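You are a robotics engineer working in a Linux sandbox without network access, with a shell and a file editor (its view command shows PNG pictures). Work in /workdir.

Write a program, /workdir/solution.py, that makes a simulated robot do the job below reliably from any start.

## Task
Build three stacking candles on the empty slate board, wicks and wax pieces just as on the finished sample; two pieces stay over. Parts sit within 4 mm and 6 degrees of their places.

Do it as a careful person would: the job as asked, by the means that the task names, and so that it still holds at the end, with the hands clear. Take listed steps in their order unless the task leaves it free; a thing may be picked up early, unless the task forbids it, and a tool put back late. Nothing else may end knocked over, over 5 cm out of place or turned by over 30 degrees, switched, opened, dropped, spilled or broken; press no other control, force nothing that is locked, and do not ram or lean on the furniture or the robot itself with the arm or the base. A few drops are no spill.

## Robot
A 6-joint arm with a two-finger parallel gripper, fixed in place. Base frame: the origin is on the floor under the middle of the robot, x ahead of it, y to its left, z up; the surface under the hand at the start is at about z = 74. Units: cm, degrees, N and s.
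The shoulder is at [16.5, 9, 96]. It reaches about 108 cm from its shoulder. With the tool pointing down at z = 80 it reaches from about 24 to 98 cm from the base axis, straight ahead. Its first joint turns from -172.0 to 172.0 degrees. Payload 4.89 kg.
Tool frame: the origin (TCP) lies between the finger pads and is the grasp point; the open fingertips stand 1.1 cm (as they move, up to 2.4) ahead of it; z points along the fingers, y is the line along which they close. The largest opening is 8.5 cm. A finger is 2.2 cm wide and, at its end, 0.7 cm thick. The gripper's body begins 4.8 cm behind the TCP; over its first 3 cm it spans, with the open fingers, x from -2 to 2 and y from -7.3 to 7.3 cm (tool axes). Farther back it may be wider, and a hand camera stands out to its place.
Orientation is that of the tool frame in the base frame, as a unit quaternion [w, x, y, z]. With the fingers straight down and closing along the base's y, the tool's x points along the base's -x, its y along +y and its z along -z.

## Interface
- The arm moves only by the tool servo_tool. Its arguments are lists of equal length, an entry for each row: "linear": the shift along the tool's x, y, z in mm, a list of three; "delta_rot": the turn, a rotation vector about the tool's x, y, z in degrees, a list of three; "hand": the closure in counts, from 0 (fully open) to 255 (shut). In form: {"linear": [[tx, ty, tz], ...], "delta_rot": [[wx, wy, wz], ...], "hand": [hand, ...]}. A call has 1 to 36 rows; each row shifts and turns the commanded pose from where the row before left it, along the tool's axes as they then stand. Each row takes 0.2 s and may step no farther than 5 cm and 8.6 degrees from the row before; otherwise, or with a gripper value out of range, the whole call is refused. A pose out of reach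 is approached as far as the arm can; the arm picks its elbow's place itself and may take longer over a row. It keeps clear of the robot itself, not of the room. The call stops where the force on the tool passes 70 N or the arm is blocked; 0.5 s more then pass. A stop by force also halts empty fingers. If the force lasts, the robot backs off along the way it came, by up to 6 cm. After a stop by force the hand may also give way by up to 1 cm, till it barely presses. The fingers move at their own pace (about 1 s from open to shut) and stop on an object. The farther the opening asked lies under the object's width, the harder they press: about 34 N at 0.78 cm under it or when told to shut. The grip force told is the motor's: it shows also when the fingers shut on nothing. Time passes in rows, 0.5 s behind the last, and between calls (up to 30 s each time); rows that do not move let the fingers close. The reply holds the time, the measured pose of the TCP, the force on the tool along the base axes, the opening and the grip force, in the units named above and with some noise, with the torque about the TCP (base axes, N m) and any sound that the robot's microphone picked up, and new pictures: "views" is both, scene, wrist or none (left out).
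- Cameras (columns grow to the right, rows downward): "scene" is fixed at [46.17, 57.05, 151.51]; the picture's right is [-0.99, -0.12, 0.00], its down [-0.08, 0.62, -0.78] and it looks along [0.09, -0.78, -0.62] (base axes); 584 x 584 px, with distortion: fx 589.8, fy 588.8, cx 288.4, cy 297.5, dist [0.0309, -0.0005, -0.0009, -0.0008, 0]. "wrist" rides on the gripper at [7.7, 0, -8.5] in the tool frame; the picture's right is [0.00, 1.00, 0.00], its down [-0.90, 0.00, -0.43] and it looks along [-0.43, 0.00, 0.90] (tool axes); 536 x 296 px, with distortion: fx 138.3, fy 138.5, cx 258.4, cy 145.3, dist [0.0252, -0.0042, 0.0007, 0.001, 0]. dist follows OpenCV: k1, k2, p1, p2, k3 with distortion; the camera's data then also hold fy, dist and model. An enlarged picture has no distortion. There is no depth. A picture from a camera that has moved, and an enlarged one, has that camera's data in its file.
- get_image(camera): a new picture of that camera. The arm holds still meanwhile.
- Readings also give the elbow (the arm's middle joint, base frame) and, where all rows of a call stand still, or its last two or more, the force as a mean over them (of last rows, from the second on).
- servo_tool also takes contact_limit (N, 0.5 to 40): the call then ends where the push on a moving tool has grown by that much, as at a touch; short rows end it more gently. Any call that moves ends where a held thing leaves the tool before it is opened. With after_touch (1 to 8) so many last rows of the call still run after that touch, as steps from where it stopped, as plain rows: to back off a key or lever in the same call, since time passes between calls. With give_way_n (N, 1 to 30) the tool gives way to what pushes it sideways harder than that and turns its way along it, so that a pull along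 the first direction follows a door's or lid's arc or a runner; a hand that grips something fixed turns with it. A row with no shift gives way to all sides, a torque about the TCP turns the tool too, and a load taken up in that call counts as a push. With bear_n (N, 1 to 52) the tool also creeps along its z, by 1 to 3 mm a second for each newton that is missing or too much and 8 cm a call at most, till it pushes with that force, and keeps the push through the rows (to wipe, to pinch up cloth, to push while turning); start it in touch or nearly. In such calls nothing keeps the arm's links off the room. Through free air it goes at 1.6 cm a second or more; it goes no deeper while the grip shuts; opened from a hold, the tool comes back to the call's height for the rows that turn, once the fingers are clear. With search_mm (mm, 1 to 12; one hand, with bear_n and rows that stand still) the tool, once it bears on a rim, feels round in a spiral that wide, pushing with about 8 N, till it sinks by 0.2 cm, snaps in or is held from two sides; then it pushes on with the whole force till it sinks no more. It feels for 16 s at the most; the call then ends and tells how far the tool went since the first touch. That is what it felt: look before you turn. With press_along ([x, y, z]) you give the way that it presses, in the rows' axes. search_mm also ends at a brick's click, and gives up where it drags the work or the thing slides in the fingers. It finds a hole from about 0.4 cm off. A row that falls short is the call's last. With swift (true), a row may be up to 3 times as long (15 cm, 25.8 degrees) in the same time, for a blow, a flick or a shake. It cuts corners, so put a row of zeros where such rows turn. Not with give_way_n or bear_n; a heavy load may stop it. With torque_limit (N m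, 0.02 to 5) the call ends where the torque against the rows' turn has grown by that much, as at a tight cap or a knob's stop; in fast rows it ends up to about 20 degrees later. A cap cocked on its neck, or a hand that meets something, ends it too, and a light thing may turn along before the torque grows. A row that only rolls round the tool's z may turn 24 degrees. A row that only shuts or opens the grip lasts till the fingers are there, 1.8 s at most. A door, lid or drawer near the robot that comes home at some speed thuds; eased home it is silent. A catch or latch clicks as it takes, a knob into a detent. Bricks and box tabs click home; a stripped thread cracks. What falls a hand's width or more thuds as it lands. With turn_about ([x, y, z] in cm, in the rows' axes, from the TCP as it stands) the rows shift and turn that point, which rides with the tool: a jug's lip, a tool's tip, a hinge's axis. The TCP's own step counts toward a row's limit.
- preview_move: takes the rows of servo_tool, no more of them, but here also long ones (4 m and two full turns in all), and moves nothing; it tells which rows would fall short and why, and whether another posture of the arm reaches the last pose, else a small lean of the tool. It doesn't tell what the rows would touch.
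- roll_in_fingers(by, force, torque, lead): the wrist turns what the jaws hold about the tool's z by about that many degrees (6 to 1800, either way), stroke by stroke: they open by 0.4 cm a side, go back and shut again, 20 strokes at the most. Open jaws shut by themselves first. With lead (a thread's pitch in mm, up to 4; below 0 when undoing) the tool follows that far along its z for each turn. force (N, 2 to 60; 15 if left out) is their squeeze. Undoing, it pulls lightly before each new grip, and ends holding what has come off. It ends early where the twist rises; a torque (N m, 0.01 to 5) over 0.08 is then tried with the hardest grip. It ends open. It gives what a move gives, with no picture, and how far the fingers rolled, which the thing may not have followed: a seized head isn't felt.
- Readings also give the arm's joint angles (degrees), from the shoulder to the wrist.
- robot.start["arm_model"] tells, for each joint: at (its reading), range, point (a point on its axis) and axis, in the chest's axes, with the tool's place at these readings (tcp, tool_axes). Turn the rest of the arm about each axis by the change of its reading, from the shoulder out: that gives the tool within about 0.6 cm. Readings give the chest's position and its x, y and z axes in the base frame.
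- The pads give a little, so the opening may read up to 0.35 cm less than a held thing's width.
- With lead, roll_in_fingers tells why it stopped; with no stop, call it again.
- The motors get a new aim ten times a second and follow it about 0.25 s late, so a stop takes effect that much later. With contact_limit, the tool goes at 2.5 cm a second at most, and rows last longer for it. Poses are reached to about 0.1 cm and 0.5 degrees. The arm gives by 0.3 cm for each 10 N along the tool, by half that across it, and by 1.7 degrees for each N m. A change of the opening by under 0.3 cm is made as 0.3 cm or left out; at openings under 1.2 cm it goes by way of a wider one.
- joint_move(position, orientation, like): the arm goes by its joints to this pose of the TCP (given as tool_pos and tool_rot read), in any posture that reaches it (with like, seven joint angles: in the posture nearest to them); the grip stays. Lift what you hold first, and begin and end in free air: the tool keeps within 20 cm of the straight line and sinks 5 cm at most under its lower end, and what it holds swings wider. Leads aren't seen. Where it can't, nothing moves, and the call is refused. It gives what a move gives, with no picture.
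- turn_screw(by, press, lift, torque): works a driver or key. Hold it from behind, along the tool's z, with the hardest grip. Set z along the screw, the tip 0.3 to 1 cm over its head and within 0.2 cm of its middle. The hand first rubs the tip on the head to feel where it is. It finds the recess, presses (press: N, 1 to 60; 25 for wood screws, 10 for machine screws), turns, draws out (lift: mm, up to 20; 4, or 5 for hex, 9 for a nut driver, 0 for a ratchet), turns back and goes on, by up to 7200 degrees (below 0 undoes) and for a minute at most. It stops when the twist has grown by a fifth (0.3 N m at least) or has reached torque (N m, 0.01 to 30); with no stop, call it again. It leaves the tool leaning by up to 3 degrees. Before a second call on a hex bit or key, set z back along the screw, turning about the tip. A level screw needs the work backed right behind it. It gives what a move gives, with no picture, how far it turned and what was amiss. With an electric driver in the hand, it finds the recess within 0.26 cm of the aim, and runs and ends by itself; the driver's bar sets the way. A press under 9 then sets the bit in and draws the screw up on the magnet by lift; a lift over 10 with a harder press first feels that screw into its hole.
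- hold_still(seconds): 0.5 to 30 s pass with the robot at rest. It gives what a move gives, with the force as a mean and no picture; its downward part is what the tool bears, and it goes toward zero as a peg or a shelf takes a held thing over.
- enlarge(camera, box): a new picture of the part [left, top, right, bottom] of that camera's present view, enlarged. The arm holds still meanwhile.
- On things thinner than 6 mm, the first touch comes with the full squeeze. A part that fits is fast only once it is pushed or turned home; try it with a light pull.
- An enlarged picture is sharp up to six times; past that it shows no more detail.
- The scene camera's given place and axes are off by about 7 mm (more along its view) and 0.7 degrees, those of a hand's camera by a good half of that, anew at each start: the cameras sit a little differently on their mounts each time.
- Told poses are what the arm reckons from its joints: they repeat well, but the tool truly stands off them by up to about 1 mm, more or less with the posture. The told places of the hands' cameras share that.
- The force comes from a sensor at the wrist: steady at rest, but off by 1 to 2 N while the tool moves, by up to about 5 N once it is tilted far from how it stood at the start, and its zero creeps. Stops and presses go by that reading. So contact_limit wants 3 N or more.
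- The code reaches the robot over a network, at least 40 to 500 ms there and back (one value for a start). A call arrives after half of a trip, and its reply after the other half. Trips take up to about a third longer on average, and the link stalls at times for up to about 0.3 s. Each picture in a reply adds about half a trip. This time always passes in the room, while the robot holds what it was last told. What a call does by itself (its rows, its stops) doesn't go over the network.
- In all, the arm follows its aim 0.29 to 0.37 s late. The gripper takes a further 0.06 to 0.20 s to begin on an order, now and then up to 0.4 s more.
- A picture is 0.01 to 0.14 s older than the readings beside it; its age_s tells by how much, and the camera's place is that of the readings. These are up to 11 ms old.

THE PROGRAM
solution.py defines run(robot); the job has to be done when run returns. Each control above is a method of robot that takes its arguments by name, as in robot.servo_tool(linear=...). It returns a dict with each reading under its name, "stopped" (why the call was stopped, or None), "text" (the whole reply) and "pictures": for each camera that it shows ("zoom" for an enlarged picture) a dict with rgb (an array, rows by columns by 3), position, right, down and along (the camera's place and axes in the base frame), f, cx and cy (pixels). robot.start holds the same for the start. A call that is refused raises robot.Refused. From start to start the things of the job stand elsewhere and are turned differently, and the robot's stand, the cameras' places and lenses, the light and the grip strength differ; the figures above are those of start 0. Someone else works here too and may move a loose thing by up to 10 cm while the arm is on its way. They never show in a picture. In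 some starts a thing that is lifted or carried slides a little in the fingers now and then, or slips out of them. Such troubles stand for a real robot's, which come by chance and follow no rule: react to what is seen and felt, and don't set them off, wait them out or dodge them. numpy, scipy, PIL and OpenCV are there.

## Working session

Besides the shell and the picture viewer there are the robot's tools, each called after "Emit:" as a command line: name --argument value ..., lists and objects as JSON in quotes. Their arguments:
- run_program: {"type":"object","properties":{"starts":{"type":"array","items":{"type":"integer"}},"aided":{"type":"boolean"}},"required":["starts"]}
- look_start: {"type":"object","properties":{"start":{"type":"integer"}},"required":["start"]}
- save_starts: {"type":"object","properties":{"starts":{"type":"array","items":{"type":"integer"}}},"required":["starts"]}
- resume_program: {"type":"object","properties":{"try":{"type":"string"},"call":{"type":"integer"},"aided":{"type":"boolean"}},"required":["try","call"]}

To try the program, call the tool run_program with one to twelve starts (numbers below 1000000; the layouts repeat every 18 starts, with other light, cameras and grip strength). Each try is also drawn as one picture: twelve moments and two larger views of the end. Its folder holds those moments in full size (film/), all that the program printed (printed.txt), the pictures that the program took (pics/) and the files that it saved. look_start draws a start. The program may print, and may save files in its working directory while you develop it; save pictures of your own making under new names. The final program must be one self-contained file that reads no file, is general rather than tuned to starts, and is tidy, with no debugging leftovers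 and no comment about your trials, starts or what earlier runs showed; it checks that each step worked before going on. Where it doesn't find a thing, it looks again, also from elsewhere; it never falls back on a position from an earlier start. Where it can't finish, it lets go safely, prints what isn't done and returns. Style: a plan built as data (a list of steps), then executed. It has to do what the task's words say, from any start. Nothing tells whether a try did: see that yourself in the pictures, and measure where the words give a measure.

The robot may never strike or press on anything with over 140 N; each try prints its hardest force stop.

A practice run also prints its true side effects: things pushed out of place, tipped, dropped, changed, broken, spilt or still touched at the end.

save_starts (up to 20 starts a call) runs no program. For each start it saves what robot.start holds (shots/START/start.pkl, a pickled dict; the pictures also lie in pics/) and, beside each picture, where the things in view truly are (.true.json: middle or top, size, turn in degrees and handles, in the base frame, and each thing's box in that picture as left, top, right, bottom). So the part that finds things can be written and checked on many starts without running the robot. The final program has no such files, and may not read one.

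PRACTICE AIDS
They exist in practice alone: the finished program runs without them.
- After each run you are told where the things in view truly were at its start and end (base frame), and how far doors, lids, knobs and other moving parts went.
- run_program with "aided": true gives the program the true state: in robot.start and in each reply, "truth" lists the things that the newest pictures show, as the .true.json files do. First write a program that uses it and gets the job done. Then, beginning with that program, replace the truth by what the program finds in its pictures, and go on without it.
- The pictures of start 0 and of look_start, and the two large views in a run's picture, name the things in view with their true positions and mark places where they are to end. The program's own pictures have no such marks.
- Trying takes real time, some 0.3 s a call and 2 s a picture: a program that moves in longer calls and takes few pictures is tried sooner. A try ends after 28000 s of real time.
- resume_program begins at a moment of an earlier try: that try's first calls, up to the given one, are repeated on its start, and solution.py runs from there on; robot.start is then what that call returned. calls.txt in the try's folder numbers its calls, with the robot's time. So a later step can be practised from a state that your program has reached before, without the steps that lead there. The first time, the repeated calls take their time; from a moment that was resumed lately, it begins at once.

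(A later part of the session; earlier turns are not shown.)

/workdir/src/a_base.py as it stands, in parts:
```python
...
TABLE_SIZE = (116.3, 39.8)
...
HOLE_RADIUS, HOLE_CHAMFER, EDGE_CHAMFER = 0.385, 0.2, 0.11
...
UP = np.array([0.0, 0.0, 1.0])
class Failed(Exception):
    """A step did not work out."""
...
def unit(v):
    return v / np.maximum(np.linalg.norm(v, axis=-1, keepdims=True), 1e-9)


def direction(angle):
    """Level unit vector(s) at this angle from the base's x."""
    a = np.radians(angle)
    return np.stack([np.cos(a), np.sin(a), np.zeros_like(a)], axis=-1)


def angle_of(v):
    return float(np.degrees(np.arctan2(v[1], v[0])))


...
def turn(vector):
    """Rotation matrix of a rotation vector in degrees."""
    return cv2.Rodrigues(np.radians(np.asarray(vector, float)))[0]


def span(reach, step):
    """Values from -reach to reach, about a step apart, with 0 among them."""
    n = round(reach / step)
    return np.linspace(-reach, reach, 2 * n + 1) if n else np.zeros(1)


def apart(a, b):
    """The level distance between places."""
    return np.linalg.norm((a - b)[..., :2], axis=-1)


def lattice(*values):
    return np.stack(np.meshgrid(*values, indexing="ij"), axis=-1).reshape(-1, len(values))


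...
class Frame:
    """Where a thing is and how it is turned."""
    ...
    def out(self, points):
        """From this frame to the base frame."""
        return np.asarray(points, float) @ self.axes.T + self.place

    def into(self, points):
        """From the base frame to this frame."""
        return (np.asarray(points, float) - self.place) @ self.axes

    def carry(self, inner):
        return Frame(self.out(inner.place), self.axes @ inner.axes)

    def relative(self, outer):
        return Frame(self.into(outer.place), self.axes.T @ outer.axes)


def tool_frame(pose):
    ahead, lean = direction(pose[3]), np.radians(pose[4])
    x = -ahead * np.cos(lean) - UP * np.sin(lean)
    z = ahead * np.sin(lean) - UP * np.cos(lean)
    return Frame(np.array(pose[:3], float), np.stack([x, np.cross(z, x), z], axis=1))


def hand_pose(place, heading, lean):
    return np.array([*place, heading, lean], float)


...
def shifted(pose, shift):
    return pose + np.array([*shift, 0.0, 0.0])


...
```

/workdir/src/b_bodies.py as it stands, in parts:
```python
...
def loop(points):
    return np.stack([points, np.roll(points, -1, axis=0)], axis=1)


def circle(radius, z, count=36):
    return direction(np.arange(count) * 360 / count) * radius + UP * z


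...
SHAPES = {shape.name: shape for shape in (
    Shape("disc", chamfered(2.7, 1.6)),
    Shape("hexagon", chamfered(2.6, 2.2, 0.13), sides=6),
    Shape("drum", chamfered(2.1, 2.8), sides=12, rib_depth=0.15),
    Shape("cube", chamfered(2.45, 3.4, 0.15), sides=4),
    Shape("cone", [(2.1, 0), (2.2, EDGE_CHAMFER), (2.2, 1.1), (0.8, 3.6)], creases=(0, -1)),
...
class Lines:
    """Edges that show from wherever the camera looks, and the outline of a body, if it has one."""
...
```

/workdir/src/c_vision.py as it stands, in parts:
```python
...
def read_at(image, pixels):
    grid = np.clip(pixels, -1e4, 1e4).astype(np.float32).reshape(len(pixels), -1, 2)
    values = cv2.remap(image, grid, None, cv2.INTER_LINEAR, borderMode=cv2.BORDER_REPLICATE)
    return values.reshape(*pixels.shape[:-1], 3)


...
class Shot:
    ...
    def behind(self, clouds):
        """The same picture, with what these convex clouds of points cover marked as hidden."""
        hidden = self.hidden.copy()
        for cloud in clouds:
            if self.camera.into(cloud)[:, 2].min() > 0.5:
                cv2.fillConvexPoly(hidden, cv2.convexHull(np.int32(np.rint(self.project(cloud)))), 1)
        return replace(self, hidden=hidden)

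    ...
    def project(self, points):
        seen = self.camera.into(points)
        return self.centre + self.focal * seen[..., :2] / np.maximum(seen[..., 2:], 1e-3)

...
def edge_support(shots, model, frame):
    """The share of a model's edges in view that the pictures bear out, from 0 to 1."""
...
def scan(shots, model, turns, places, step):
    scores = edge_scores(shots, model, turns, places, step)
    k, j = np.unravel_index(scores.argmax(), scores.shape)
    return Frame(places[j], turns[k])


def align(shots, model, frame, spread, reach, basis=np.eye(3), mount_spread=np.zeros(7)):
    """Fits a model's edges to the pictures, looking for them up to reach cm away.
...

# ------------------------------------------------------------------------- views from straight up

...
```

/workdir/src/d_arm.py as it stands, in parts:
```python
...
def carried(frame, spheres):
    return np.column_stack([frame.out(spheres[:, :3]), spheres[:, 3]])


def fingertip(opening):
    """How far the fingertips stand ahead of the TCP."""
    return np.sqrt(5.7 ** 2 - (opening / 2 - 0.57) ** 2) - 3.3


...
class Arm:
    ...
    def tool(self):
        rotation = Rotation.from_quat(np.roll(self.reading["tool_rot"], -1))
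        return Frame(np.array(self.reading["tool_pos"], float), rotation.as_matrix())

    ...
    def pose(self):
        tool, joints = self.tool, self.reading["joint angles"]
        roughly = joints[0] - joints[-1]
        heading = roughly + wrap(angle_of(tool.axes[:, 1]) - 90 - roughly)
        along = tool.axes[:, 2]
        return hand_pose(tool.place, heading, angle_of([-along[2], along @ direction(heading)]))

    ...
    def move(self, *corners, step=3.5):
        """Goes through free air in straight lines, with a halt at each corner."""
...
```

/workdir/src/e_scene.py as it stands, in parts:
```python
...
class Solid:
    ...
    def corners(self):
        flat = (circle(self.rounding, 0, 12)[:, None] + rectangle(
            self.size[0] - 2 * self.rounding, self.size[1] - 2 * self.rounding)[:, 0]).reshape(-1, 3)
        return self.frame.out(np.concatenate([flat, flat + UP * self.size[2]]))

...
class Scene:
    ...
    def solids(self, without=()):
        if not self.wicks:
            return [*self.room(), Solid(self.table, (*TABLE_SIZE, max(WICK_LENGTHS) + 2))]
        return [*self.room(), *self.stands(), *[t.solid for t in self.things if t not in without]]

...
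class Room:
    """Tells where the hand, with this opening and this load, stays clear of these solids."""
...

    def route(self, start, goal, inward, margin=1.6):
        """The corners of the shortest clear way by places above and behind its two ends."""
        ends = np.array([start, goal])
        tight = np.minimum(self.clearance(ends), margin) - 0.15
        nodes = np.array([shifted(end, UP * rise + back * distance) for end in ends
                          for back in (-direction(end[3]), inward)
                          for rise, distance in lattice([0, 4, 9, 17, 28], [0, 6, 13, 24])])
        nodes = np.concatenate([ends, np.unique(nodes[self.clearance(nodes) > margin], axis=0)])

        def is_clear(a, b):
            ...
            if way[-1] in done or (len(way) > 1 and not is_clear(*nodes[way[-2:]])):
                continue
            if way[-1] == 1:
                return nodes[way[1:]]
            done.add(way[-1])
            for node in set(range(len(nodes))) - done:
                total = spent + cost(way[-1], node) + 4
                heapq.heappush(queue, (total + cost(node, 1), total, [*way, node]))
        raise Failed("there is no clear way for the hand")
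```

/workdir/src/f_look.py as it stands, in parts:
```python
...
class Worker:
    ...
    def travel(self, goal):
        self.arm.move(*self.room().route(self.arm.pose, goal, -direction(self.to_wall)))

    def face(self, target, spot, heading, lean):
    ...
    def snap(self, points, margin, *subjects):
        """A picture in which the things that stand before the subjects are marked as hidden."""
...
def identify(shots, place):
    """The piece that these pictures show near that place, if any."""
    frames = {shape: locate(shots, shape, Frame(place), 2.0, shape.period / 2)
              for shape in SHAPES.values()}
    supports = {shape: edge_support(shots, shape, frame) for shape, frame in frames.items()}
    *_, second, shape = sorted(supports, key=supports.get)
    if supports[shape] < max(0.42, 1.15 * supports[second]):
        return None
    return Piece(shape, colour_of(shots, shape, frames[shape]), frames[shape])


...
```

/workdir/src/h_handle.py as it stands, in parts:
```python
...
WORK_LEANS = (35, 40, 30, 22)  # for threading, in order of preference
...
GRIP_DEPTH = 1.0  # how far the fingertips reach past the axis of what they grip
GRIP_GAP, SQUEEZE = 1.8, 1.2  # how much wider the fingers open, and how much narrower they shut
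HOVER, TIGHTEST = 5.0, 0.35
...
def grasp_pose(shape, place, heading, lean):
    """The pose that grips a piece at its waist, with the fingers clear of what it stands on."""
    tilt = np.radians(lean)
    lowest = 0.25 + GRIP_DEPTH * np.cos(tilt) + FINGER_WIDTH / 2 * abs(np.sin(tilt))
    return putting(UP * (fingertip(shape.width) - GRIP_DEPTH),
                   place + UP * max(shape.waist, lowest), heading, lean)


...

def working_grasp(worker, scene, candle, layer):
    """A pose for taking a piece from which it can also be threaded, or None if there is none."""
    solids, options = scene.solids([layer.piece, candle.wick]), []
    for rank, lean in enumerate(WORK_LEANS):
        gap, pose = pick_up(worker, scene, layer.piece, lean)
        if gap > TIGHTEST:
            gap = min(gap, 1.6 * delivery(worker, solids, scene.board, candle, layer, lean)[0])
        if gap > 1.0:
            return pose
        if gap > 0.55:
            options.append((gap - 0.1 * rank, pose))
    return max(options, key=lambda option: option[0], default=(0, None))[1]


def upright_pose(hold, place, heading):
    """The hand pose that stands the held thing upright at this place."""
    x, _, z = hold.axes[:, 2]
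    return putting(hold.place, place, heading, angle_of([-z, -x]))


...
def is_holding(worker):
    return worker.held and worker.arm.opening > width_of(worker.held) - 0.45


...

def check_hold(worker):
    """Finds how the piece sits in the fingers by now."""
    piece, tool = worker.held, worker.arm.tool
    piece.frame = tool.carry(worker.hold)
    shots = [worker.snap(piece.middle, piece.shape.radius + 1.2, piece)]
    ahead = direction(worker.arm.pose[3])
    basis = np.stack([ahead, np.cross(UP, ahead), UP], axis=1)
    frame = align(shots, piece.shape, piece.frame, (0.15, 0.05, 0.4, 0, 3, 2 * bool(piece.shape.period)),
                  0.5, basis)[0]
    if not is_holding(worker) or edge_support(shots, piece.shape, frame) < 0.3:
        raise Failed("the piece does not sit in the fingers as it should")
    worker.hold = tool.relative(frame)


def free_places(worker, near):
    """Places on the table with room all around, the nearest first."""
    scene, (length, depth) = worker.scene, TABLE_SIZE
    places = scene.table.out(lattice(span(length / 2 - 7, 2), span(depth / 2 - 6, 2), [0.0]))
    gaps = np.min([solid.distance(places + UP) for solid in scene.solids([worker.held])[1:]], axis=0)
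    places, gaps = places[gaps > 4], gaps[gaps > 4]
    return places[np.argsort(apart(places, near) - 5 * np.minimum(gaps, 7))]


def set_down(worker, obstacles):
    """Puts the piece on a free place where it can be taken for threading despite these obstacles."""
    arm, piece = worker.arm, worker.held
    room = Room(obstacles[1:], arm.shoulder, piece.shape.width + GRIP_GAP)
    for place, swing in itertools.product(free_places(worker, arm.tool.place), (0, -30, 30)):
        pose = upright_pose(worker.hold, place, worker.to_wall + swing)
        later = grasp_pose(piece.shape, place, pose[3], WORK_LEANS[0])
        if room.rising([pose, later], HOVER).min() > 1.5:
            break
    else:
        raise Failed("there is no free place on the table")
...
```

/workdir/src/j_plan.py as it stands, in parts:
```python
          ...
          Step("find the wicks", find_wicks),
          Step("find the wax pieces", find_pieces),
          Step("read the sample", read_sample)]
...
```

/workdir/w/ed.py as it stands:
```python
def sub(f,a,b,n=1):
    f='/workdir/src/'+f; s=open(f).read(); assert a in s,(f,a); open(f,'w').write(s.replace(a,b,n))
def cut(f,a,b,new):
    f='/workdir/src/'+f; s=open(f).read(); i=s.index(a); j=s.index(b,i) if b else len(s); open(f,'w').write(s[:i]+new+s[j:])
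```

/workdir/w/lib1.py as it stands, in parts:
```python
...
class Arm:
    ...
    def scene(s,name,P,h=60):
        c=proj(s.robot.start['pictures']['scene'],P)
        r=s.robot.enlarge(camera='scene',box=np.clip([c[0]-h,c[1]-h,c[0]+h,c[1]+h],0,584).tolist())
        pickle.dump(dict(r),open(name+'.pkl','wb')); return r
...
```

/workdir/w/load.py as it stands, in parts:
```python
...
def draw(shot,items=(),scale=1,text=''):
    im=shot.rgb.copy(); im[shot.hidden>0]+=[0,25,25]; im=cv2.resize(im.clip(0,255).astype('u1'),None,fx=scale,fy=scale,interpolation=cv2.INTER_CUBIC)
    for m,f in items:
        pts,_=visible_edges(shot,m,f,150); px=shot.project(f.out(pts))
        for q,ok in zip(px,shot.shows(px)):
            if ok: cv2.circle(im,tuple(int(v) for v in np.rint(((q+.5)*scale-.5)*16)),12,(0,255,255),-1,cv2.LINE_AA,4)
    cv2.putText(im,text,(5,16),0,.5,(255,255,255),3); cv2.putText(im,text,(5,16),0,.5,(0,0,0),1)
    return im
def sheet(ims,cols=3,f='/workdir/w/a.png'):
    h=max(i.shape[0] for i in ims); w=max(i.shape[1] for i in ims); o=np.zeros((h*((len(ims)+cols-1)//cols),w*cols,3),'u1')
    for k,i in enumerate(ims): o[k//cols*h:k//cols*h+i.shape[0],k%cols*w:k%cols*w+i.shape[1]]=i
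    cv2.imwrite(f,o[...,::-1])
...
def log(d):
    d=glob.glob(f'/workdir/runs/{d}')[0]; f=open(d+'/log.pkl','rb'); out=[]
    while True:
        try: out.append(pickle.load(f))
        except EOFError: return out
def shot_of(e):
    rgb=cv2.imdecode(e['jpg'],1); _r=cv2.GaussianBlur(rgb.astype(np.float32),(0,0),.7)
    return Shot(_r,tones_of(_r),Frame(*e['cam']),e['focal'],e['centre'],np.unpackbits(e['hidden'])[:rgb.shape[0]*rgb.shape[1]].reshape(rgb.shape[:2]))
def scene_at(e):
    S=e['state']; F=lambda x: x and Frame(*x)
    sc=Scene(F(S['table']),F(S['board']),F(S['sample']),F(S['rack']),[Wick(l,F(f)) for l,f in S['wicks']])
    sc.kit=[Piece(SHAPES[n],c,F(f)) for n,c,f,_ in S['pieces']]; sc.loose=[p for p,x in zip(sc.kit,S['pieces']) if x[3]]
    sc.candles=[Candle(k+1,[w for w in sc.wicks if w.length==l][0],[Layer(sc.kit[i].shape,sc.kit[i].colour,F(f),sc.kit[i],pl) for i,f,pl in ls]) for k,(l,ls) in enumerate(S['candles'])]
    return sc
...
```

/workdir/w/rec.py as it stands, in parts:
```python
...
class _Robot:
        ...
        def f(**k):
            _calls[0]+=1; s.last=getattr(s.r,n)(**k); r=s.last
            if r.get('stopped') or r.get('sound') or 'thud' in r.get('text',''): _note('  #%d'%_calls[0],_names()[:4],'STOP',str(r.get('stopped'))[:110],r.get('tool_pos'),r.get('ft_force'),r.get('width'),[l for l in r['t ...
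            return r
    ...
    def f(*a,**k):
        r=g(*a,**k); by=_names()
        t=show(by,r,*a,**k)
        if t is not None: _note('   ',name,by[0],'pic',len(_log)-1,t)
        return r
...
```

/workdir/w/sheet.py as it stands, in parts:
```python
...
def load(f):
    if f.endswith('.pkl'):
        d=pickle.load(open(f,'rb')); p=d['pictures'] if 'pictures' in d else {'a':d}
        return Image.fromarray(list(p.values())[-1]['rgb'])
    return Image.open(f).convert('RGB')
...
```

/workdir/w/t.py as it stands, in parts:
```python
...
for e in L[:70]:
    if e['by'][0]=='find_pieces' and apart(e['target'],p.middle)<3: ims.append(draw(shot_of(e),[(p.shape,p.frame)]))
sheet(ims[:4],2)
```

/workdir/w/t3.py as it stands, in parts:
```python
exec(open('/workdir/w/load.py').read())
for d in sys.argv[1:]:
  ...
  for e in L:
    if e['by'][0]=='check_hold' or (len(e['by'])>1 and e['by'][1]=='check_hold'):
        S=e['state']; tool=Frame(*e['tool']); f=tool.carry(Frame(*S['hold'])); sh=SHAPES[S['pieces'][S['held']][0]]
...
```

```bash
cd /workdir && cat > w/t4.py <<'E'
exec(open('/workdir/w/load.py').read())
def fit(shots,shape,f,heading):
    basis=turn(UP*heading)
    slid=scan(shots,shape,[turn(basis[:,1]*t)@f.axes for t in span(15,3)],f.place+lattice(span(0.9,0.3),[0],span(1.2,0.15)-0.9)@basis.T,0.2)
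    fs=[align(shots,shape,g,(0.2,0.05,0.3,0,3,2*bool(shape.period)),0.2,basis)[0] for g in (f,slid)]
    return fs,[edge_support(shots,shape,g) for g in fs]
for d in sys.argv[1:]:
  L=log(d); print(d)
  for e in L:
    if 'check_hold' in e['by'][:2]:
        S=e['state']; tool=Frame(*e['tool']); f=tool.carry(Frame(*S['hold'])); sh=SHAPES[S['pieces'][S['held']][0]]
        mid=f.out(UP*sh.height/2); ts=[t for t in e['truth'] if 'wax' in t['name'] and 'centre' in t]
        t=min(ts,key=lambda t:np.linalg.norm(t['centre']-mid)); dd=t['centre']-mid; a=-tool.axes[:,0]*[1,1,0]; a=unit(a)
        t0=time.time(); fs,sup=fit([shot_of(e)],sh,f,angle_of(a))
        print('  ',e['n'],'%-8s'%sh.name,'true a %5.2f u %5.2f t %2d'%(dd@a,dd[2],t['tilt']),*['| a %5.2f u %5.2f t %4.1f s %.2f'%((g.out(UP*sh.height/2)-mid)@a,(g.out(UP*sh.height/2)-mid)[2],g.tilt,s) for g,s in zip(fs,sup)],'%.1fs'%(time.time()-t0))
E
python w/t4.py 017_start{1,4,5}
```

```text
017_start1
   97 disc     true a  0.06 u -0.02 t  0 | a  0.18 u -0.01 t  0.4 s 0.81 | a  1.17 u -0.92 t 10.1 s 0.50 0.3s
   104 cube     true a  0.06 u -0.02 t  0 | a  0.01 u -0.01 t  0.8 s 0.77 | a  0.24 u -0.44 t 12.3 s 0.55 0.2s
   111 drum     true a -0.02 u  0.02 t  0 | a -0.08 u  0.05 t  1.8 s 0.76 | a  0.29 u -0.54 t 15.3 s 0.53 0.3s
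   118 cone     true a  0.08 u  0.04 t  1 | a  0.06 u  0.03 t  0.8 s 0.82 | a  0.08 u  0.03 t  0.9 s 0.82 0.3s
   125 cube     true a  0.09 u -0.07 t  0 | a  0.10 u -0.02 t  0.0 s 0.79 | a  0.66 u -0.53 t 12.1 s 0.67 0.3s
   132 ball     true a  0.12 u -0.07 t  0 | a -0.01 u  0.01 t  0.3 s 0.95 | a  0.50 u -0.29 t  9.9 s 0.71 0.3s
   139 drum     true a  0.06 u -0.07 t  0 | a -0.08 u  0.05 t  1.9 s 0.75 | a -0.08 u  0.05 t  1.9 s 0.75 0.3s
   146 cube     true a -0.14 u -0.66 t  2 | a -0.08 u  0.02 t  0.3 s 0.36 | a  0.20 u -1.08 t 14.5 s 0.68 0.2s
017_start4
   78 drum     true a -0.09 u -0.28 t  0 | a -0.01 u -0.02 t  1.0 s 0.28 | a -0.13 u -0.18 t  1.1 s 0.79 0.2s
   81 cone     true a -8.57 u -5.93 t  0 | a  0.01 u  0.04 t  0.7 s 0.90 | a  0.01 u  0.04 t  0.6 s 0.90 0.3s
   102 disc     true a  0.09 u -0.04 t  0 | a  0.13 u  0.01 t  0.2 s 0.76 | a -0.32 u  0.18 t  2.0 s 0.50 0.3s
   109 cube     true a  0.06 u -0.69 t  3 | a -0.00 u  0.02 t  0.4 s 0.21 | a  0.21 u -0.89 t  8.0 s 0.67 0.3s
   115 cube     true a  0.35 u -1.38 t 11 | a -0.03 u  0.02 t  0.3 s 0.15 | a  0.18 u -1.27 t 10.9 s 0.79 0.3s
   127 cube     true a  0.49 u -1.61 t 14 | a -0.03 u  0.01 t  0.2 s 0.13 | a  0.29 u -1.48 t 11.4 s 0.60 0.2s
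   135 cube     true a  0.98 u -2.10 t 23 | a -0.02 u  0.02 t  0.3 s 0.13 | a  0.64 u -1.35 t 11.0 s 0.50 0.2s
   147 cube     true a  0.92 u -2.24 t 21 | a -0.01 u -0.01 t  0.2 s 0.14 | a  0.58 u -1.46 t 11.4 s 0.50 0.2s
   159 cube     true a  1.05 u -2.56 t 18 | a  0.02 u -0.01 t  0.9 s 0.13 | a  0.65 u -1.76 t 13.2 s 0.49 0.2s
017_start5
   99 disc     true a  0.03 u  0.05 t  0 | a  0.17 u  0.02 t  0.4 s 0.76 | a -0.18 u  0.15 t  1.4 s 0.50 0.3s
   106 cube     true a  0.02 u -0.03 t  0 | a  0.11 u -0.02 t  0.9 s 0.81 | a  0.01 u  0.05 t  1.6 s 0.69 0.2s
   113 drum     true a -0.04 u  0.02 t  0 | a -0.06 u  0.06 t  1.6 s 0.70 | a  0.19 u -0.34 t  9.2 s 0.52 0.1s
   120 cone     true a -0.03 u -0.06 t  0 | a  0.03 u  0.01 t  1.1 s 0.85 | a  0.03 u  0.01 t  1.1 s 0.85 0.1s
   127 cube     true a  0.00 u -0.03 t  0 | a -0.02 u  0.01 t  0.6 s 0.78 | a  0.20 u -0.41 t 11.7 s 0.55 0.1s
   134 ball     true a  0.09 u  0.01 t  0 | a  0.02 u -0.01 t  0.4 s 0.94 | a  0.47 u -0.27 t  8.8 s 0.71 0.1s
   141 drum     true a -0.06 u -0.05 t  0 | a -0.01 u  0.03 t  2.4 s 0.73 | a  0.06 u -0.34 t 11.5 s 0.44 0.2s
   148 cube     true a -0.09 u -0.06 t  0 | a -0.05 u  0.01 t  0.4 s 0.81 | a  0.16 u -0.40 t 11.9 s 0.56 0.1s
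   155 ball     true a -0.02 u  0.02 t  1 | a -0.01 u  0.01 t  0.6 s 0.92 | a  0.45 u -0.25 t  8.5 s 0.71 0.1s
   162 drum     true a  0.01 u -0.03 t  0 | a -0.05 u  0.05 t  1.6 s 0.73 | a  0.05 u  0.03 t  1.8 s 0.71 0.1s
   169 disc     true a -0.05 u  0.07 t  0 | a  0.05 u  0.01 t  0.1 s 0.79 | a  0.05 u  0.01 t  0.1 s 0.79 0.1s
   176 ball     true a  0.08 u -0.06 t  0 | a  0.05 u -0.00 t  0.7 s 0.92 | a  0.05 u  0.00 t 11.9 s 0.86 0.1s
   183 hexagon  true a  0.15 u -2.17 t  0 | a -0.01 u  0.00 t  1.1 s 0.82 | a -0.01 u  0.00 t  1.1 s 0.82 0.1s
   190 cone     true a  0.09 u -2.76 t  0 | a  0.05 u  0.00 t  0.8 s 0.84 | a  0.07 u  0.00 t  1.0 s 0.83 0.1s
```

```bash
cd /workdir && python - <<'E'
s=open('w/t4.py').read()
i=s.index('def fit'); j=s.index('for d in')
s=s[:i]+'''def fit(shots,shape,f,heading):
    basis=turn(UP*heading); mid=f.out(UP*shape.height/2)
    shifts=lattice(span(0.6,0.2),[0],span(1.2,0.08)-0.9)@basis.T
    starts=[f]
    for t in span(16,4):
        ax=turn(basis[:,1]*t)@f.axes
        starts.append(scan(shots,shape,[ax],mid-ax[:,2]*shape.height/2+shifts,0.1))
    fs=[align(shots,shape,g,(0.25,0.05,0.3,0,3,2*bool(shape.period)),0.15,basis)[0] for g in starts]
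    su=[edge_support(shots,shape,g) for g in fs]; k=1+np.argmax(su[1:])
    return [fs[0],fs[k]],[su[0],su[k]]
'''+s[j:]
open('w/t4.py','w').write(s)
E
python w/t4.py 017_start{1,4,5}
```

```text
017_start1
   97 disc     true a  0.06 u -0.02 t  0 | a  0.18 u -0.02 t  0.4 s 0.81 | a  0.20 u -0.02 t  0.4 s 0.80 0.9s
   104 cube     true a  0.06 u -0.02 t  0 | a  0.00 u -0.01 t  0.7 s 0.78 | a  0.01 u -0.01 t  0.8 s 0.76 0.9s
   111 drum     true a -0.02 u  0.02 t  0 | a -0.17 u  0.08 t  1.3 s 0.74 | a -0.01 u  0.02 t  2.4 s 0.71 0.9s
   118 cone     true a  0.08 u  0.04 t  1 | a  0.06 u  0.03 t  0.8 s 0.82 | a  0.07 u  0.03 t  0.9 s 0.82 0.8s
   125 cube     true a  0.09 u -0.07 t  0 | a  0.10 u -0.03 t  0.0 s 0.79 | a  0.10 u -0.03 t  0.0 s 0.79 0.8s
   132 ball     true a  0.12 u -0.07 t  0 | a -0.01 u  0.01 t  0.3 s 0.95 | a -0.01 u  0.01 t  0.3 s 0.95 0.9s
   139 drum     true a  0.06 u -0.07 t  0 | a -0.08 u  0.05 t  1.9 s 0.75 | a -0.10 u  0.06 t  1.8 s 0.75 0.9s
   146 cube     true a -0.14 u -0.66 t  2 | a -0.08 u  0.02 t  0.3 s 0.36 | a -0.11 u -0.60 t  2.1 s 0.81 0.8s
017_start4
   78 drum     true a -0.09 u -0.28 t  0 | a -0.02 u -0.02 t  0.9 s 0.28 | a -0.13 u -0.18 t  1.1 s 0.79 0.7s
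   81 cone     true a -8.57 u -5.93 t  0 | a  0.01 u  0.04 t  0.7 s 0.90 | a  0.01 u  0.04 t  0.7 s 0.91 0.8s
   102 disc     true a  0.09 u -0.04 t  0 | a  0.13 u  0.01 t  0.2 s 0.76 | a  0.14 u  0.01 t  0.2 s 0.76 0.7s
   109 cube     true a  0.06 u -0.69 t  3 | a  0.03 u  0.01 t  0.3 s 0.21 | a  0.21 u -0.89 t  8.0 s 0.68 0.7s
   115 cube     true a  0.35 u -1.38 t 11 | a -0.04 u  0.02 t  0.3 s 0.15 | a  0.22 u -1.29 t 11.8 s 0.79 0.7s
   127 cube     true a  0.49 u -1.61 t 14 | a -0.05 u  0.01 t  0.2 s 0.13 | a  0.41 u -1.55 t 14.4 s 0.78 0.7s
   135 cube     true a  0.98 u -2.10 t 23 | a -0.01 u  0.01 t  0.2 s 0.13 | a  0.65 u -2.05 t 16.9 s 0.50 0.7s
   147 cube     true a  0.92 u -2.24 t 21 | a -0.04 u  0.00 t  0.3 s 0.13 | a  0.27 u -1.97 t 16.1 s 0.58 0.7s
   159 cube     true a  1.05 u -2.56 t 18 | a  0.00 u  0.01 t  0.7 s 0.13 | a -0.17 u -2.14 t 14.6 s 0.62 0.7s
017_start5
   99 disc     true a  0.03 u  0.05 t  0 | a  0.17 u  0.01 t  0.4 s 0.76 | a  0.19 u  0.01 t  0.4 s 0.76 0.7s
   106 cube     true a  0.02 u -0.03 t  0 | a  0.11 u -0.03 t  0.8 s 0.81 | a  0.11 u -0.03 t  0.8 s 0.81 0.7s
   113 drum     true a -0.04 u  0.02 t  0 | a -0.07 u  0.06 t  1.6 s 0.69 | a -0.26 u  0.10 t  1.4 s 0.66 0.7s
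   120 cone     true a -0.03 u -0.06 t  0 | a  0.03 u  0.01 t  1.1 s 0.85 | a  0.04 u  0.01 t  1.2 s 0.86 0.7s
   127 cube     true a  0.00 u -0.03 t  0 | a -0.02 u  0.01 t  0.6 s 0.78 | a -0.02 u  0.01 t  0.6 s 0.78 0.7s
   134 ball     true a  0.09 u  0.01 t  0 | a  0.02 u -0.01 t  0.4 s 0.94 | a  0.02 u -0.01 t  0.4 s 0.94 0.7s
   141 drum     true a -0.06 u -0.05 t  0 | a -0.02 u  0.03 t  2.3 s 0.73 | a  0.02 u  0.02 t  2.5 s 0.71 0.8s
   148 cube     true a -0.09 u -0.06 t  0 | a -0.05 u  0.01 t  0.4 s 0.81 | a -0.05 u  0.01 t  0.4 s 0.81 0.7s
   155 ball     true a -0.02 u  0.02 t  1 | a -0.01 u  0.01 t  0.6 s 0.92 | a -0.01 u  0.01 t  0.6 s 0.92 0.7s
   162 drum     true a  0.01 u -0.03 t  0 | a -0.06 u  0.05 t  1.7 s 0.73 | a -0.08 u  0.06 t  1.6 s 0.72 0.7s
   169 disc     true a -0.05 u  0.07 t  0 | a  0.05 u  0.01 t  0.1 s 0.79 | a  0.05 u  0.01 t  0.1 s 0.79 0.6s
   176 ball     true a  0.08 u -0.06 t  0 | a  0.05 u -0.00 t  0.7 s 0.93 | a  0.05 u -0.01 t  0.7 s 0.92 0.7s
   183 hexagon  true a  0.15 u -2.17 t  0 | a  0.00 u  0.00 t  1.2 s 0.83 | a -0.02 u  0.00 t  1.1 s 0.82 0.4s
   190 cone     true a  0.09 u -2.76 t  0 | a  0.06 u  0.00 t  0.8 s 0.84 | a  0.06 u  0.00 t  0.8 s 0.84 0.6s
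```

```bash
cd /workdir && cat > w/t5.py <<'E'
exec(open('/workdir/w/load.py').read())
e=log('017_start4')[109]
S=e['state']; tool=Frame(*e['tool']); f=tool.carry(Frame(*S['hold'])); shape=SHAPES['cube']; shots=[shot_of(e)]
a=unit(-tool.axes[:,0]*[1,1,0]); basis=turn(UP*angle_of(a)); mid=f.out(UP*shape.height/2)
shifts=lattice(span(0.6,0.2),[0],span(1.2,0.08)-0.9)@basis.T; ims=[]
for t in span(16,4):
    ax=turn(basis[:,1]*t)@f.axes
    g0=scan(shots,shape,[ax],mid-ax[:,2]*shape.height/2+shifts,0.1)
    g=align(shots,shape,g0,(0.25,0.05,0.3,0,3,2),0.15,basis)[0]
    print(t,(g0.out(UP*1.7)-mid)@basis,(g.out(UP*1.7)-mid)@basis,g.tilt,edge_support(shots,shape,g))
    if t in(-8,-4,0): ims.append(draw(shots[0],[(shape,g)],1.5,str(t)))
ax=turn(basis[:,1]*-3)@f.axes; g=Frame(mid+basis@[0.06,0,-.66]-ax[:,2]*1.7,ax); ims.append(draw(shots[0],[(shape,g)],1.5,'truth')); print(edge_support(shots,shape,g))
g=align(shots,shape,g,(0.25,0.05,0.3,0,3,2),0.1,basis)[0];print((g.out(UP*1.7)-mid)@basis,g.tilt,edge_support(shots,shape,g))
sheet(ims,2)
E
python w/t5.py
```

```text
-16.0 [ 0.6  -0.   -0.82] [ 0.84 -0.01 -0.9 ] 15.007966306321011 0.4324730220854115
-12.0 [ 0.4   0.   -0.74] [ 0.45 -0.03 -0.78] 10.690957343458297 0.4790177265934322
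-8.0 [ 0.2  -0.   -0.66] [ 0.33 -0.02 -0.7 ] 7.083075032815134 0.5879543270876302
-4.0 [ 0.2  -0.   -0.66] [ 0.16  0.02 -0.63] 4.520984559284235 0.6391372689849842
0.0 [ 0.    0.   -0.58] [-0.07  0.04 -0.52] 1.2653136968641259 0.6256024922450388
4.0 [-0.6   0.   -0.34] [-0.67 -0.01 -0.34] 3.279086375154985 0.5703983248386901
8.0 [ 0.2 -0.  -0.9] [ 0.21  0.02 -0.89] 8.030131337914662 0.6774400867057226
12.0 [ 0.2  -0.   -0.98] [ 0.3   0.01 -1.02] 11.912673826791682 0.5847917334478959
16.0 [ 0.4   0.   -1.14] [ 0.35  0.   -1.13] 15.300653863025424 0.572386463624308
0.3596482779767484
[ 0.1   0.03 -0.62] 4.41812731826436 0.6580953304637763
```

View /workdir/w/a.png

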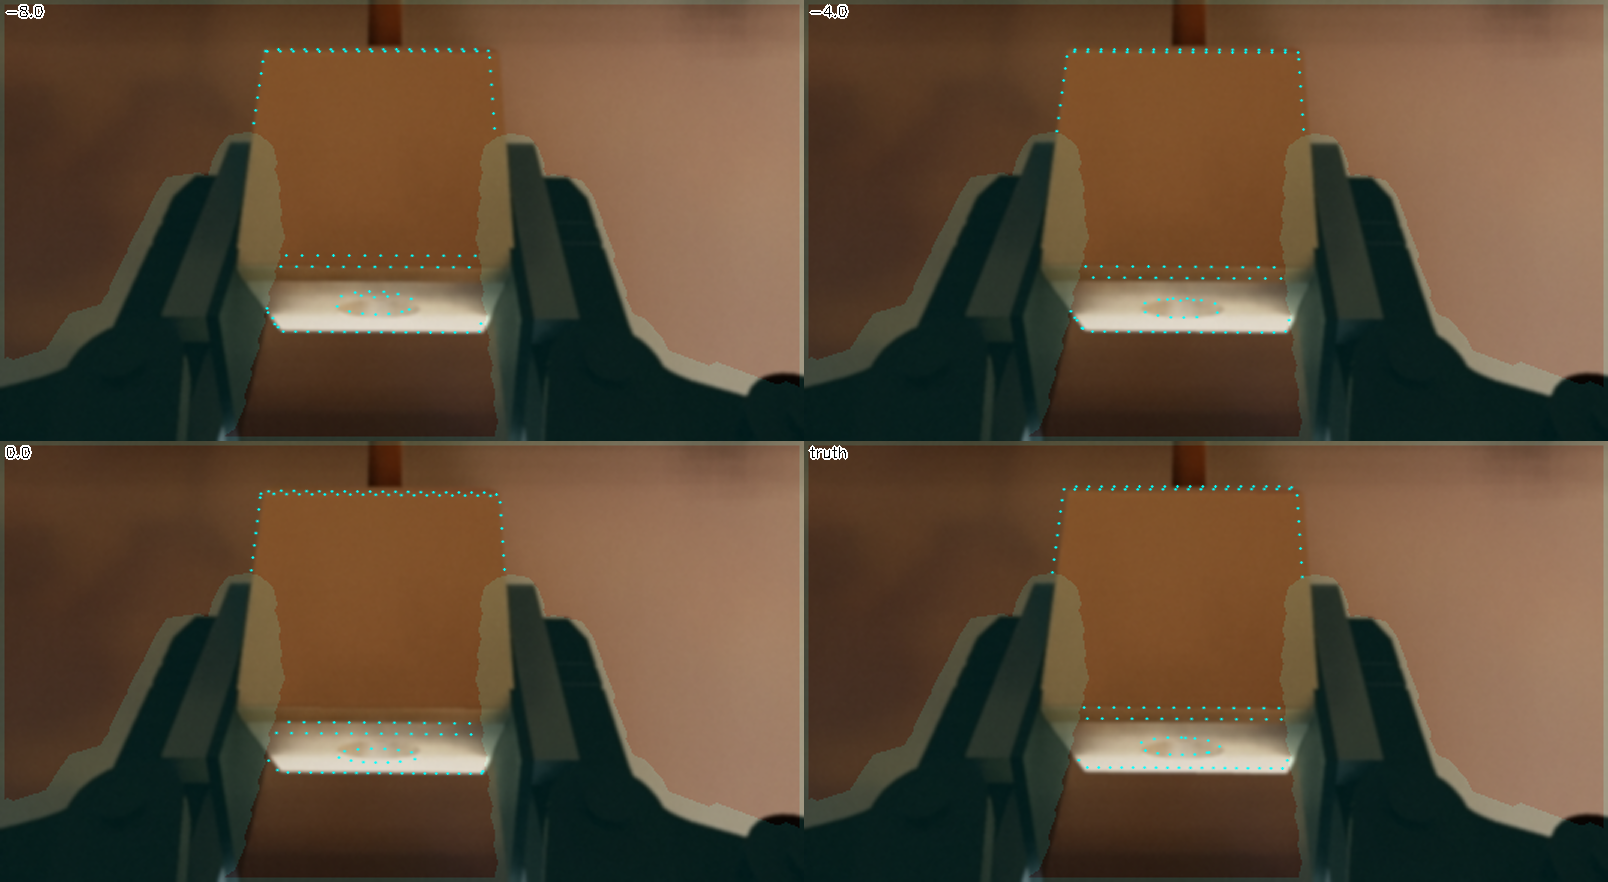

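```bash
cd /workdir && cat > w/t6.py <<'E'
exec(open('/workdir/w/load.py').read())
import collections
for d in sys.argv[1:]:
  L=log(d); G=collections.OrderedDict()
  for e in L:
    if e['by'][0]=='find_pieces' and e['tag'].startswith('find the wax'): G.setdefault(tuple(e['target'].round(2)),[]).append(e)
  sc=[scene_at(e) for e in L if e['tag'].startswith('read')][0]; out=[]
  stands=[s.corners() for s in sc.stands()]
  for p in sc.loose:
    k=min(G,key=lambda k:apart(np.array(k),p.middle)); shots=[shot_of(e).behind(stands) for e in G[k]]
    hs=[edge_support(shots,Lines(loop(circle(r,p.shape.height-dz))),p.frame) for r,dz in((.585,0),(.385,.2))]
    mid=np.mean([read_at(s.tones,s.project(p.frame.out(circle(.12,p.shape.height-.2,8)))).mean(0) for s in shots],0)
    top=np.mean([np.median(read_at(s.tones,s.project(p.frame.out(circle(.7,p.shape.height,16)))),0) for s in shots],0)
    out.append('%s %.2f|%.2f %.2f %.0f'%(p.shape.name[:4],edge_support(shots,p.shape,p.frame),*hs,np.linalg.norm(mid-top)))
  print(d,len(G),len(sc.loose),'; '.join(out))
E
python w/t6.py 017_start{0,1,2,3,4,5}
```

```text
017_start0 17 16 cone 0.94|0.96 0.97 231; ball 0.79|0.81 0.84 235; drum 0.68|0.68 0.80 266; cone 0.95|0.97 0.99 278; ball 0.81|0.79 0.97 167; disc 0.66|0.66 0.85 227; disc 0.72|0.77 0.86 198; drum 0.80|0.97 0.98 239; drum 0.68|0.69 0.69 224; cube 0.82|0.81 0.90 211; hexa 0.79|0.84 0.95 302; disc 0.71|0.88 0.88 157; ball 0.75|0.74 0.87 287; ball 0.89|0.94 0.96 321; cube 0.59|0.63 0.65 227; cube 0.76|0.84 0.86 296
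017_start1 16 16 cone 0.87|0.92 0.86 265; ball 0.73|0.85 0.80 218; ball 0.63|0.67 0.64 231; cone 0.81|0.86 0.84 226; drum 0.70|0.84 0.82 258; drum 0.68|0.84 0.77 242; disc 0.64|0.76 0.64 210; ball 0.61|0.58 0.58 284; cube 0.69|0.64 0.78 184; drum 0.67|0.71 0.75 182; cube 0.75|0.83 0.84 213; disc 0.70|0.87 0.67 179; disc 0.72|0.92 0.83 227; hexa 0.68|0.71 0.68 313; ball 0.69|0.73 0.67 319; cube 0.68|0.81 0.73 298
017_start2 18 17 cone 0.87|0.95 0.89 210; ball 0.78|0.80 0.84 229; cone 0.86|0.89 0.87 275; drum 0.78|0.93 0.86 278; ball 0.84|0.85 0.85 213; drum 0.76|0.85 0.84 238; drum 0.64|0.67 0.77 185; disc 0.69|0.87 0.82 189; hexa 0.77|0.94 0.86 312; cube 0.65|0.72 0.69 184; ball 0.88|0.85 0.87 319; disc 0.70|0.85 0.81 164; ball 0.80|0.85 0.86 272; cube 0.72|0.76 0.71 178; disc 0.73|0.79 0.86 220; cube 0.72|0.76 0.83 266; cube 0.44|0.36 0.40 2
017_start3 17 16 cone 0.82|0.86 0.82 224; drum 0.67|0.71 0.74 179; drum 0.62|0.58 0.66 274; ball 0.81|0.89 0.89 242; ball 0.82|0.92 0.86 238; cone 0.75|0.76 0.72 294; ball 0.70|0.50 0.63 185; drum 0.65|0.68 0.66 251; disc 0.65|0.70 0.67 221; ball 0.64|0.72 0.52 357; disc 0.66|0.75 0.69 221; cube 0.79|0.77 0.82 214; hexa 0.62|0.67 0.61 346; cube 0.67|0.57 0.71 316; disc 0.68|0.82 0.69 167; cube 0.84|0.95 0.87 238
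017_start4 16 16 cone 0.76|0.77 0.64 281; cone 0.56|0.40 0.59 175; ball 0.64|0.65 0.67 239; ball 0.69|0.83 0.70 199; drum 0.53|0.40 0.56 248; drum 0.53|0.42 0.67 167; disc 0.58|0.52 0.60 211; disc 0.62|0.76 0.63 220; drum 0.71|0.78 0.64 238; disc 0.66|0.75 0.58 176; cube 0.83|0.93 0.81 225; hexa 0.66|0.85 0.66 284; cube 0.85|0.79 0.77 233; ball 0.69|0.71 0.52 317; ball 0.73|0.79 0.61 280; cube 0.56|0.52 0.52 276
017_start5 16 16 cone 0.91|0.96 0.88 224; cone 0.81|0.81 0.77 284; ball 0.85|0.86 0.89 235; ball 0.82|0.85 0.80 239; drum 0.69|0.60 0.86 171; disc 0.72|0.91 0.79 212; drum 0.82|0.91 0.86 238; drum 0.81|0.96 0.85 253; cube 0.76|0.69 0.87 181; cube 0.85|0.86 0.79 236; cube 0.62|0.55 0.77 282; disc 0.68|0.79 0.79 201; hexa 0.80|0.86 0.83 318; ball 0.86|0.87 0.76 322; disc 0.72|0.85 0.82 169; ball 0.77|0.61 0.80 276
```

```bash
cd /workdir && cp -r src w/src_017 && python - <<'E'
exec(open('w/ed.py').read())
sub('c_vision.py','''# ------------------------------------------------------------------------- views from straight up''','''def shows_hole(shots, shape, frame):
    """Whether one of the pictures shows a dark hole in the middle of a piece's top."""
    rings = frame.out([circle(0.12, shape.height - HOLE_CHAMFER), circle(0.7, shape.height)])
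    tones = [np.median(read_at(shot.tones, shot.project(rings)), axis=1) for shot in shots]
    return any(np.linalg.norm(top - hole) > 60 for hole, top in tones)


# ------------------------------------------------------------------------- views from straight up''')
sub('f_look.py','''    if supports[shape] < max(0.42, 1.15 * supports[second]):
        return None
''','''    if supports[shape] < max(0.36, 1.1 * supports[second]) or not shows_hole(shots, shape, frames[shape]):
        return None
''')
sub('e_scene.py','''    def route(self, start, goal, inward, margin=1.6):
        """The corners of the shortest clear way by places above and behind its two ends."""''','''    def route(self, start, goal, inward, margin=1.6):
        """The corners of the shortest clear way by places above and behind its ends, or None."""''')
sub('e_scene.py','''        raise Failed("there is no clear way for the hand")''','''        return None''')
sub('f_look.py','''        self.arm.move(*self.room().route(self.arm.pose, goal, -direction(self.to_wall)))
''','''        """Goes round the things in the way; slowly, where it has to pass close by them."""
        for margin, step in ((1.6, 3.5), (0.7, 1.2)):
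            corners = self.room().route(self.arm.pose, goal, -direction(self.to_wall), margin)
            if corners is not None:
                return self.arm.move(*corners, step=step)
        raise Failed("there is no clear way for the hand")
''')
sub('h_handle.py','''def working_grasp(''','''def has_way_out(worker, scene, piece, pose):
    """Whether a piece that is taken in this pose can be carried off with room to spare."""
    room = Room(scene.solids([piece]), worker.arm.shoulder, piece.shape.width + GRIP_GAP,
                carried(tool_frame(pose).relative(piece.frame), piece.spheres))
    open_air = hand_pose(scene.table.out([0, -TABLE_SIZE[1] / 3, 28]), worker.to_wall, pose[4])
    return room.route(shifted(pose, UP * HOVER), open_air, -direction(worker.to_wall)) is not None


def working_grasp(''')
sub('h_handle.py','''        if gap > 1.0:
            return pose
        if gap > 0.55:
            options.append((gap - 0.1 * rank, pose))
''','''        if gap > 0.55 and has_way_out(worker, scene, layer.piece, pose):
            if gap > 1.0:
                return pose
            options.append((gap - 0.1 * rank, pose))
''')
cut('h_handle.py','def check_hold(','def free_places','''def check_hold(worker):
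    """Finds how the piece sits in the fingers by now: it may have slid down in them, and swung."""
    piece, shape, tool = worker.held, worker.held.shape, worker.arm.tool
    piece.frame, basis = tool.carry(worker.hold), turn(UP * worker.arm.pose[3])
    shots = [worker.snap([piece.middle, piece.middle - UP * 1.5], shape.radius + 0.8, piece)]

    def fitted(start, handicap):
        spread = (0.15, 0.05, 0.3, 0, 3, 2 * bool(shape.period))
        frame = align(shots, shape, start, spread, 0.2, basis)[0]
        return edge_support(shots, shape, frame) - handicap, frame

    fits = [fitted(piece.frame, 0)]
    middles = piece.middle + lattice(span(0.6, 0.2), [0], span(1.2, 0.08) - 0.9) @ basis.T
    for swing in span(16, 4) if fits[0][0] < 0.68 else ():
        axes = turn(basis[:, 1] * swing) @ piece.frame.axes
        start = scan(shots, shape, [axes], middles - axes[:, 2] * shape.height / 2, 0.1)
        fits.append(fitted(start, 0.05 + 0.01 * abs(swing)))
    support, frame = max(fits, key=lambda fit: fit[0])
    if not is_holding(worker) or support < 0.3:
        raise Failed("the piece does not sit in the fingers as it should")
    worker.hold, piece.frame = tool.relative(frame), frame


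def has_slid(worker):
    """Whether the piece hangs too low or too much askew in the fingers to be threaded."""
    shape, lean = worker.held.shape, upright_pose(worker.hold, np.zeros(3), 0)[4]
    fingertips = worker.hold.into(UP * (fingertip(shape.width) - GRIP_DEPTH))
    proper = tool_frame(grasp_pose(shape, np.zeros(3), 0, lean)).out(
        UP * (fingertip(shape.width) - GRIP_DEPTH))
    return fingertips[2] > proper[2] + 1.0 or not min(WORK_LEANS) - 5 < lean < max(WORK_LEANS) + 4


''')
E
grep -n "def grasp_pose" -A8 src/h_handle.py
```

```text
11:def grasp_pose(shape, place, heading, lean):
12-    """The pose that grips a piece at its waist, with the fingers clear of what it stands on."""
13-    tilt = np.radians(lean)
14-    lowest = 0.25 + GRIP_DEPTH * np.cos(tilt) + FINGER_WIDTH / 2 * abs(np.sin(tilt))
15-    return putting(UP * (fingertip(shape.width) - GRIP_DEPTH),
16-                   place + UP * max(shape.waist, lowest), heading, lean)
17-
18-
19-def flat_heading(shape, yaw, near):
```

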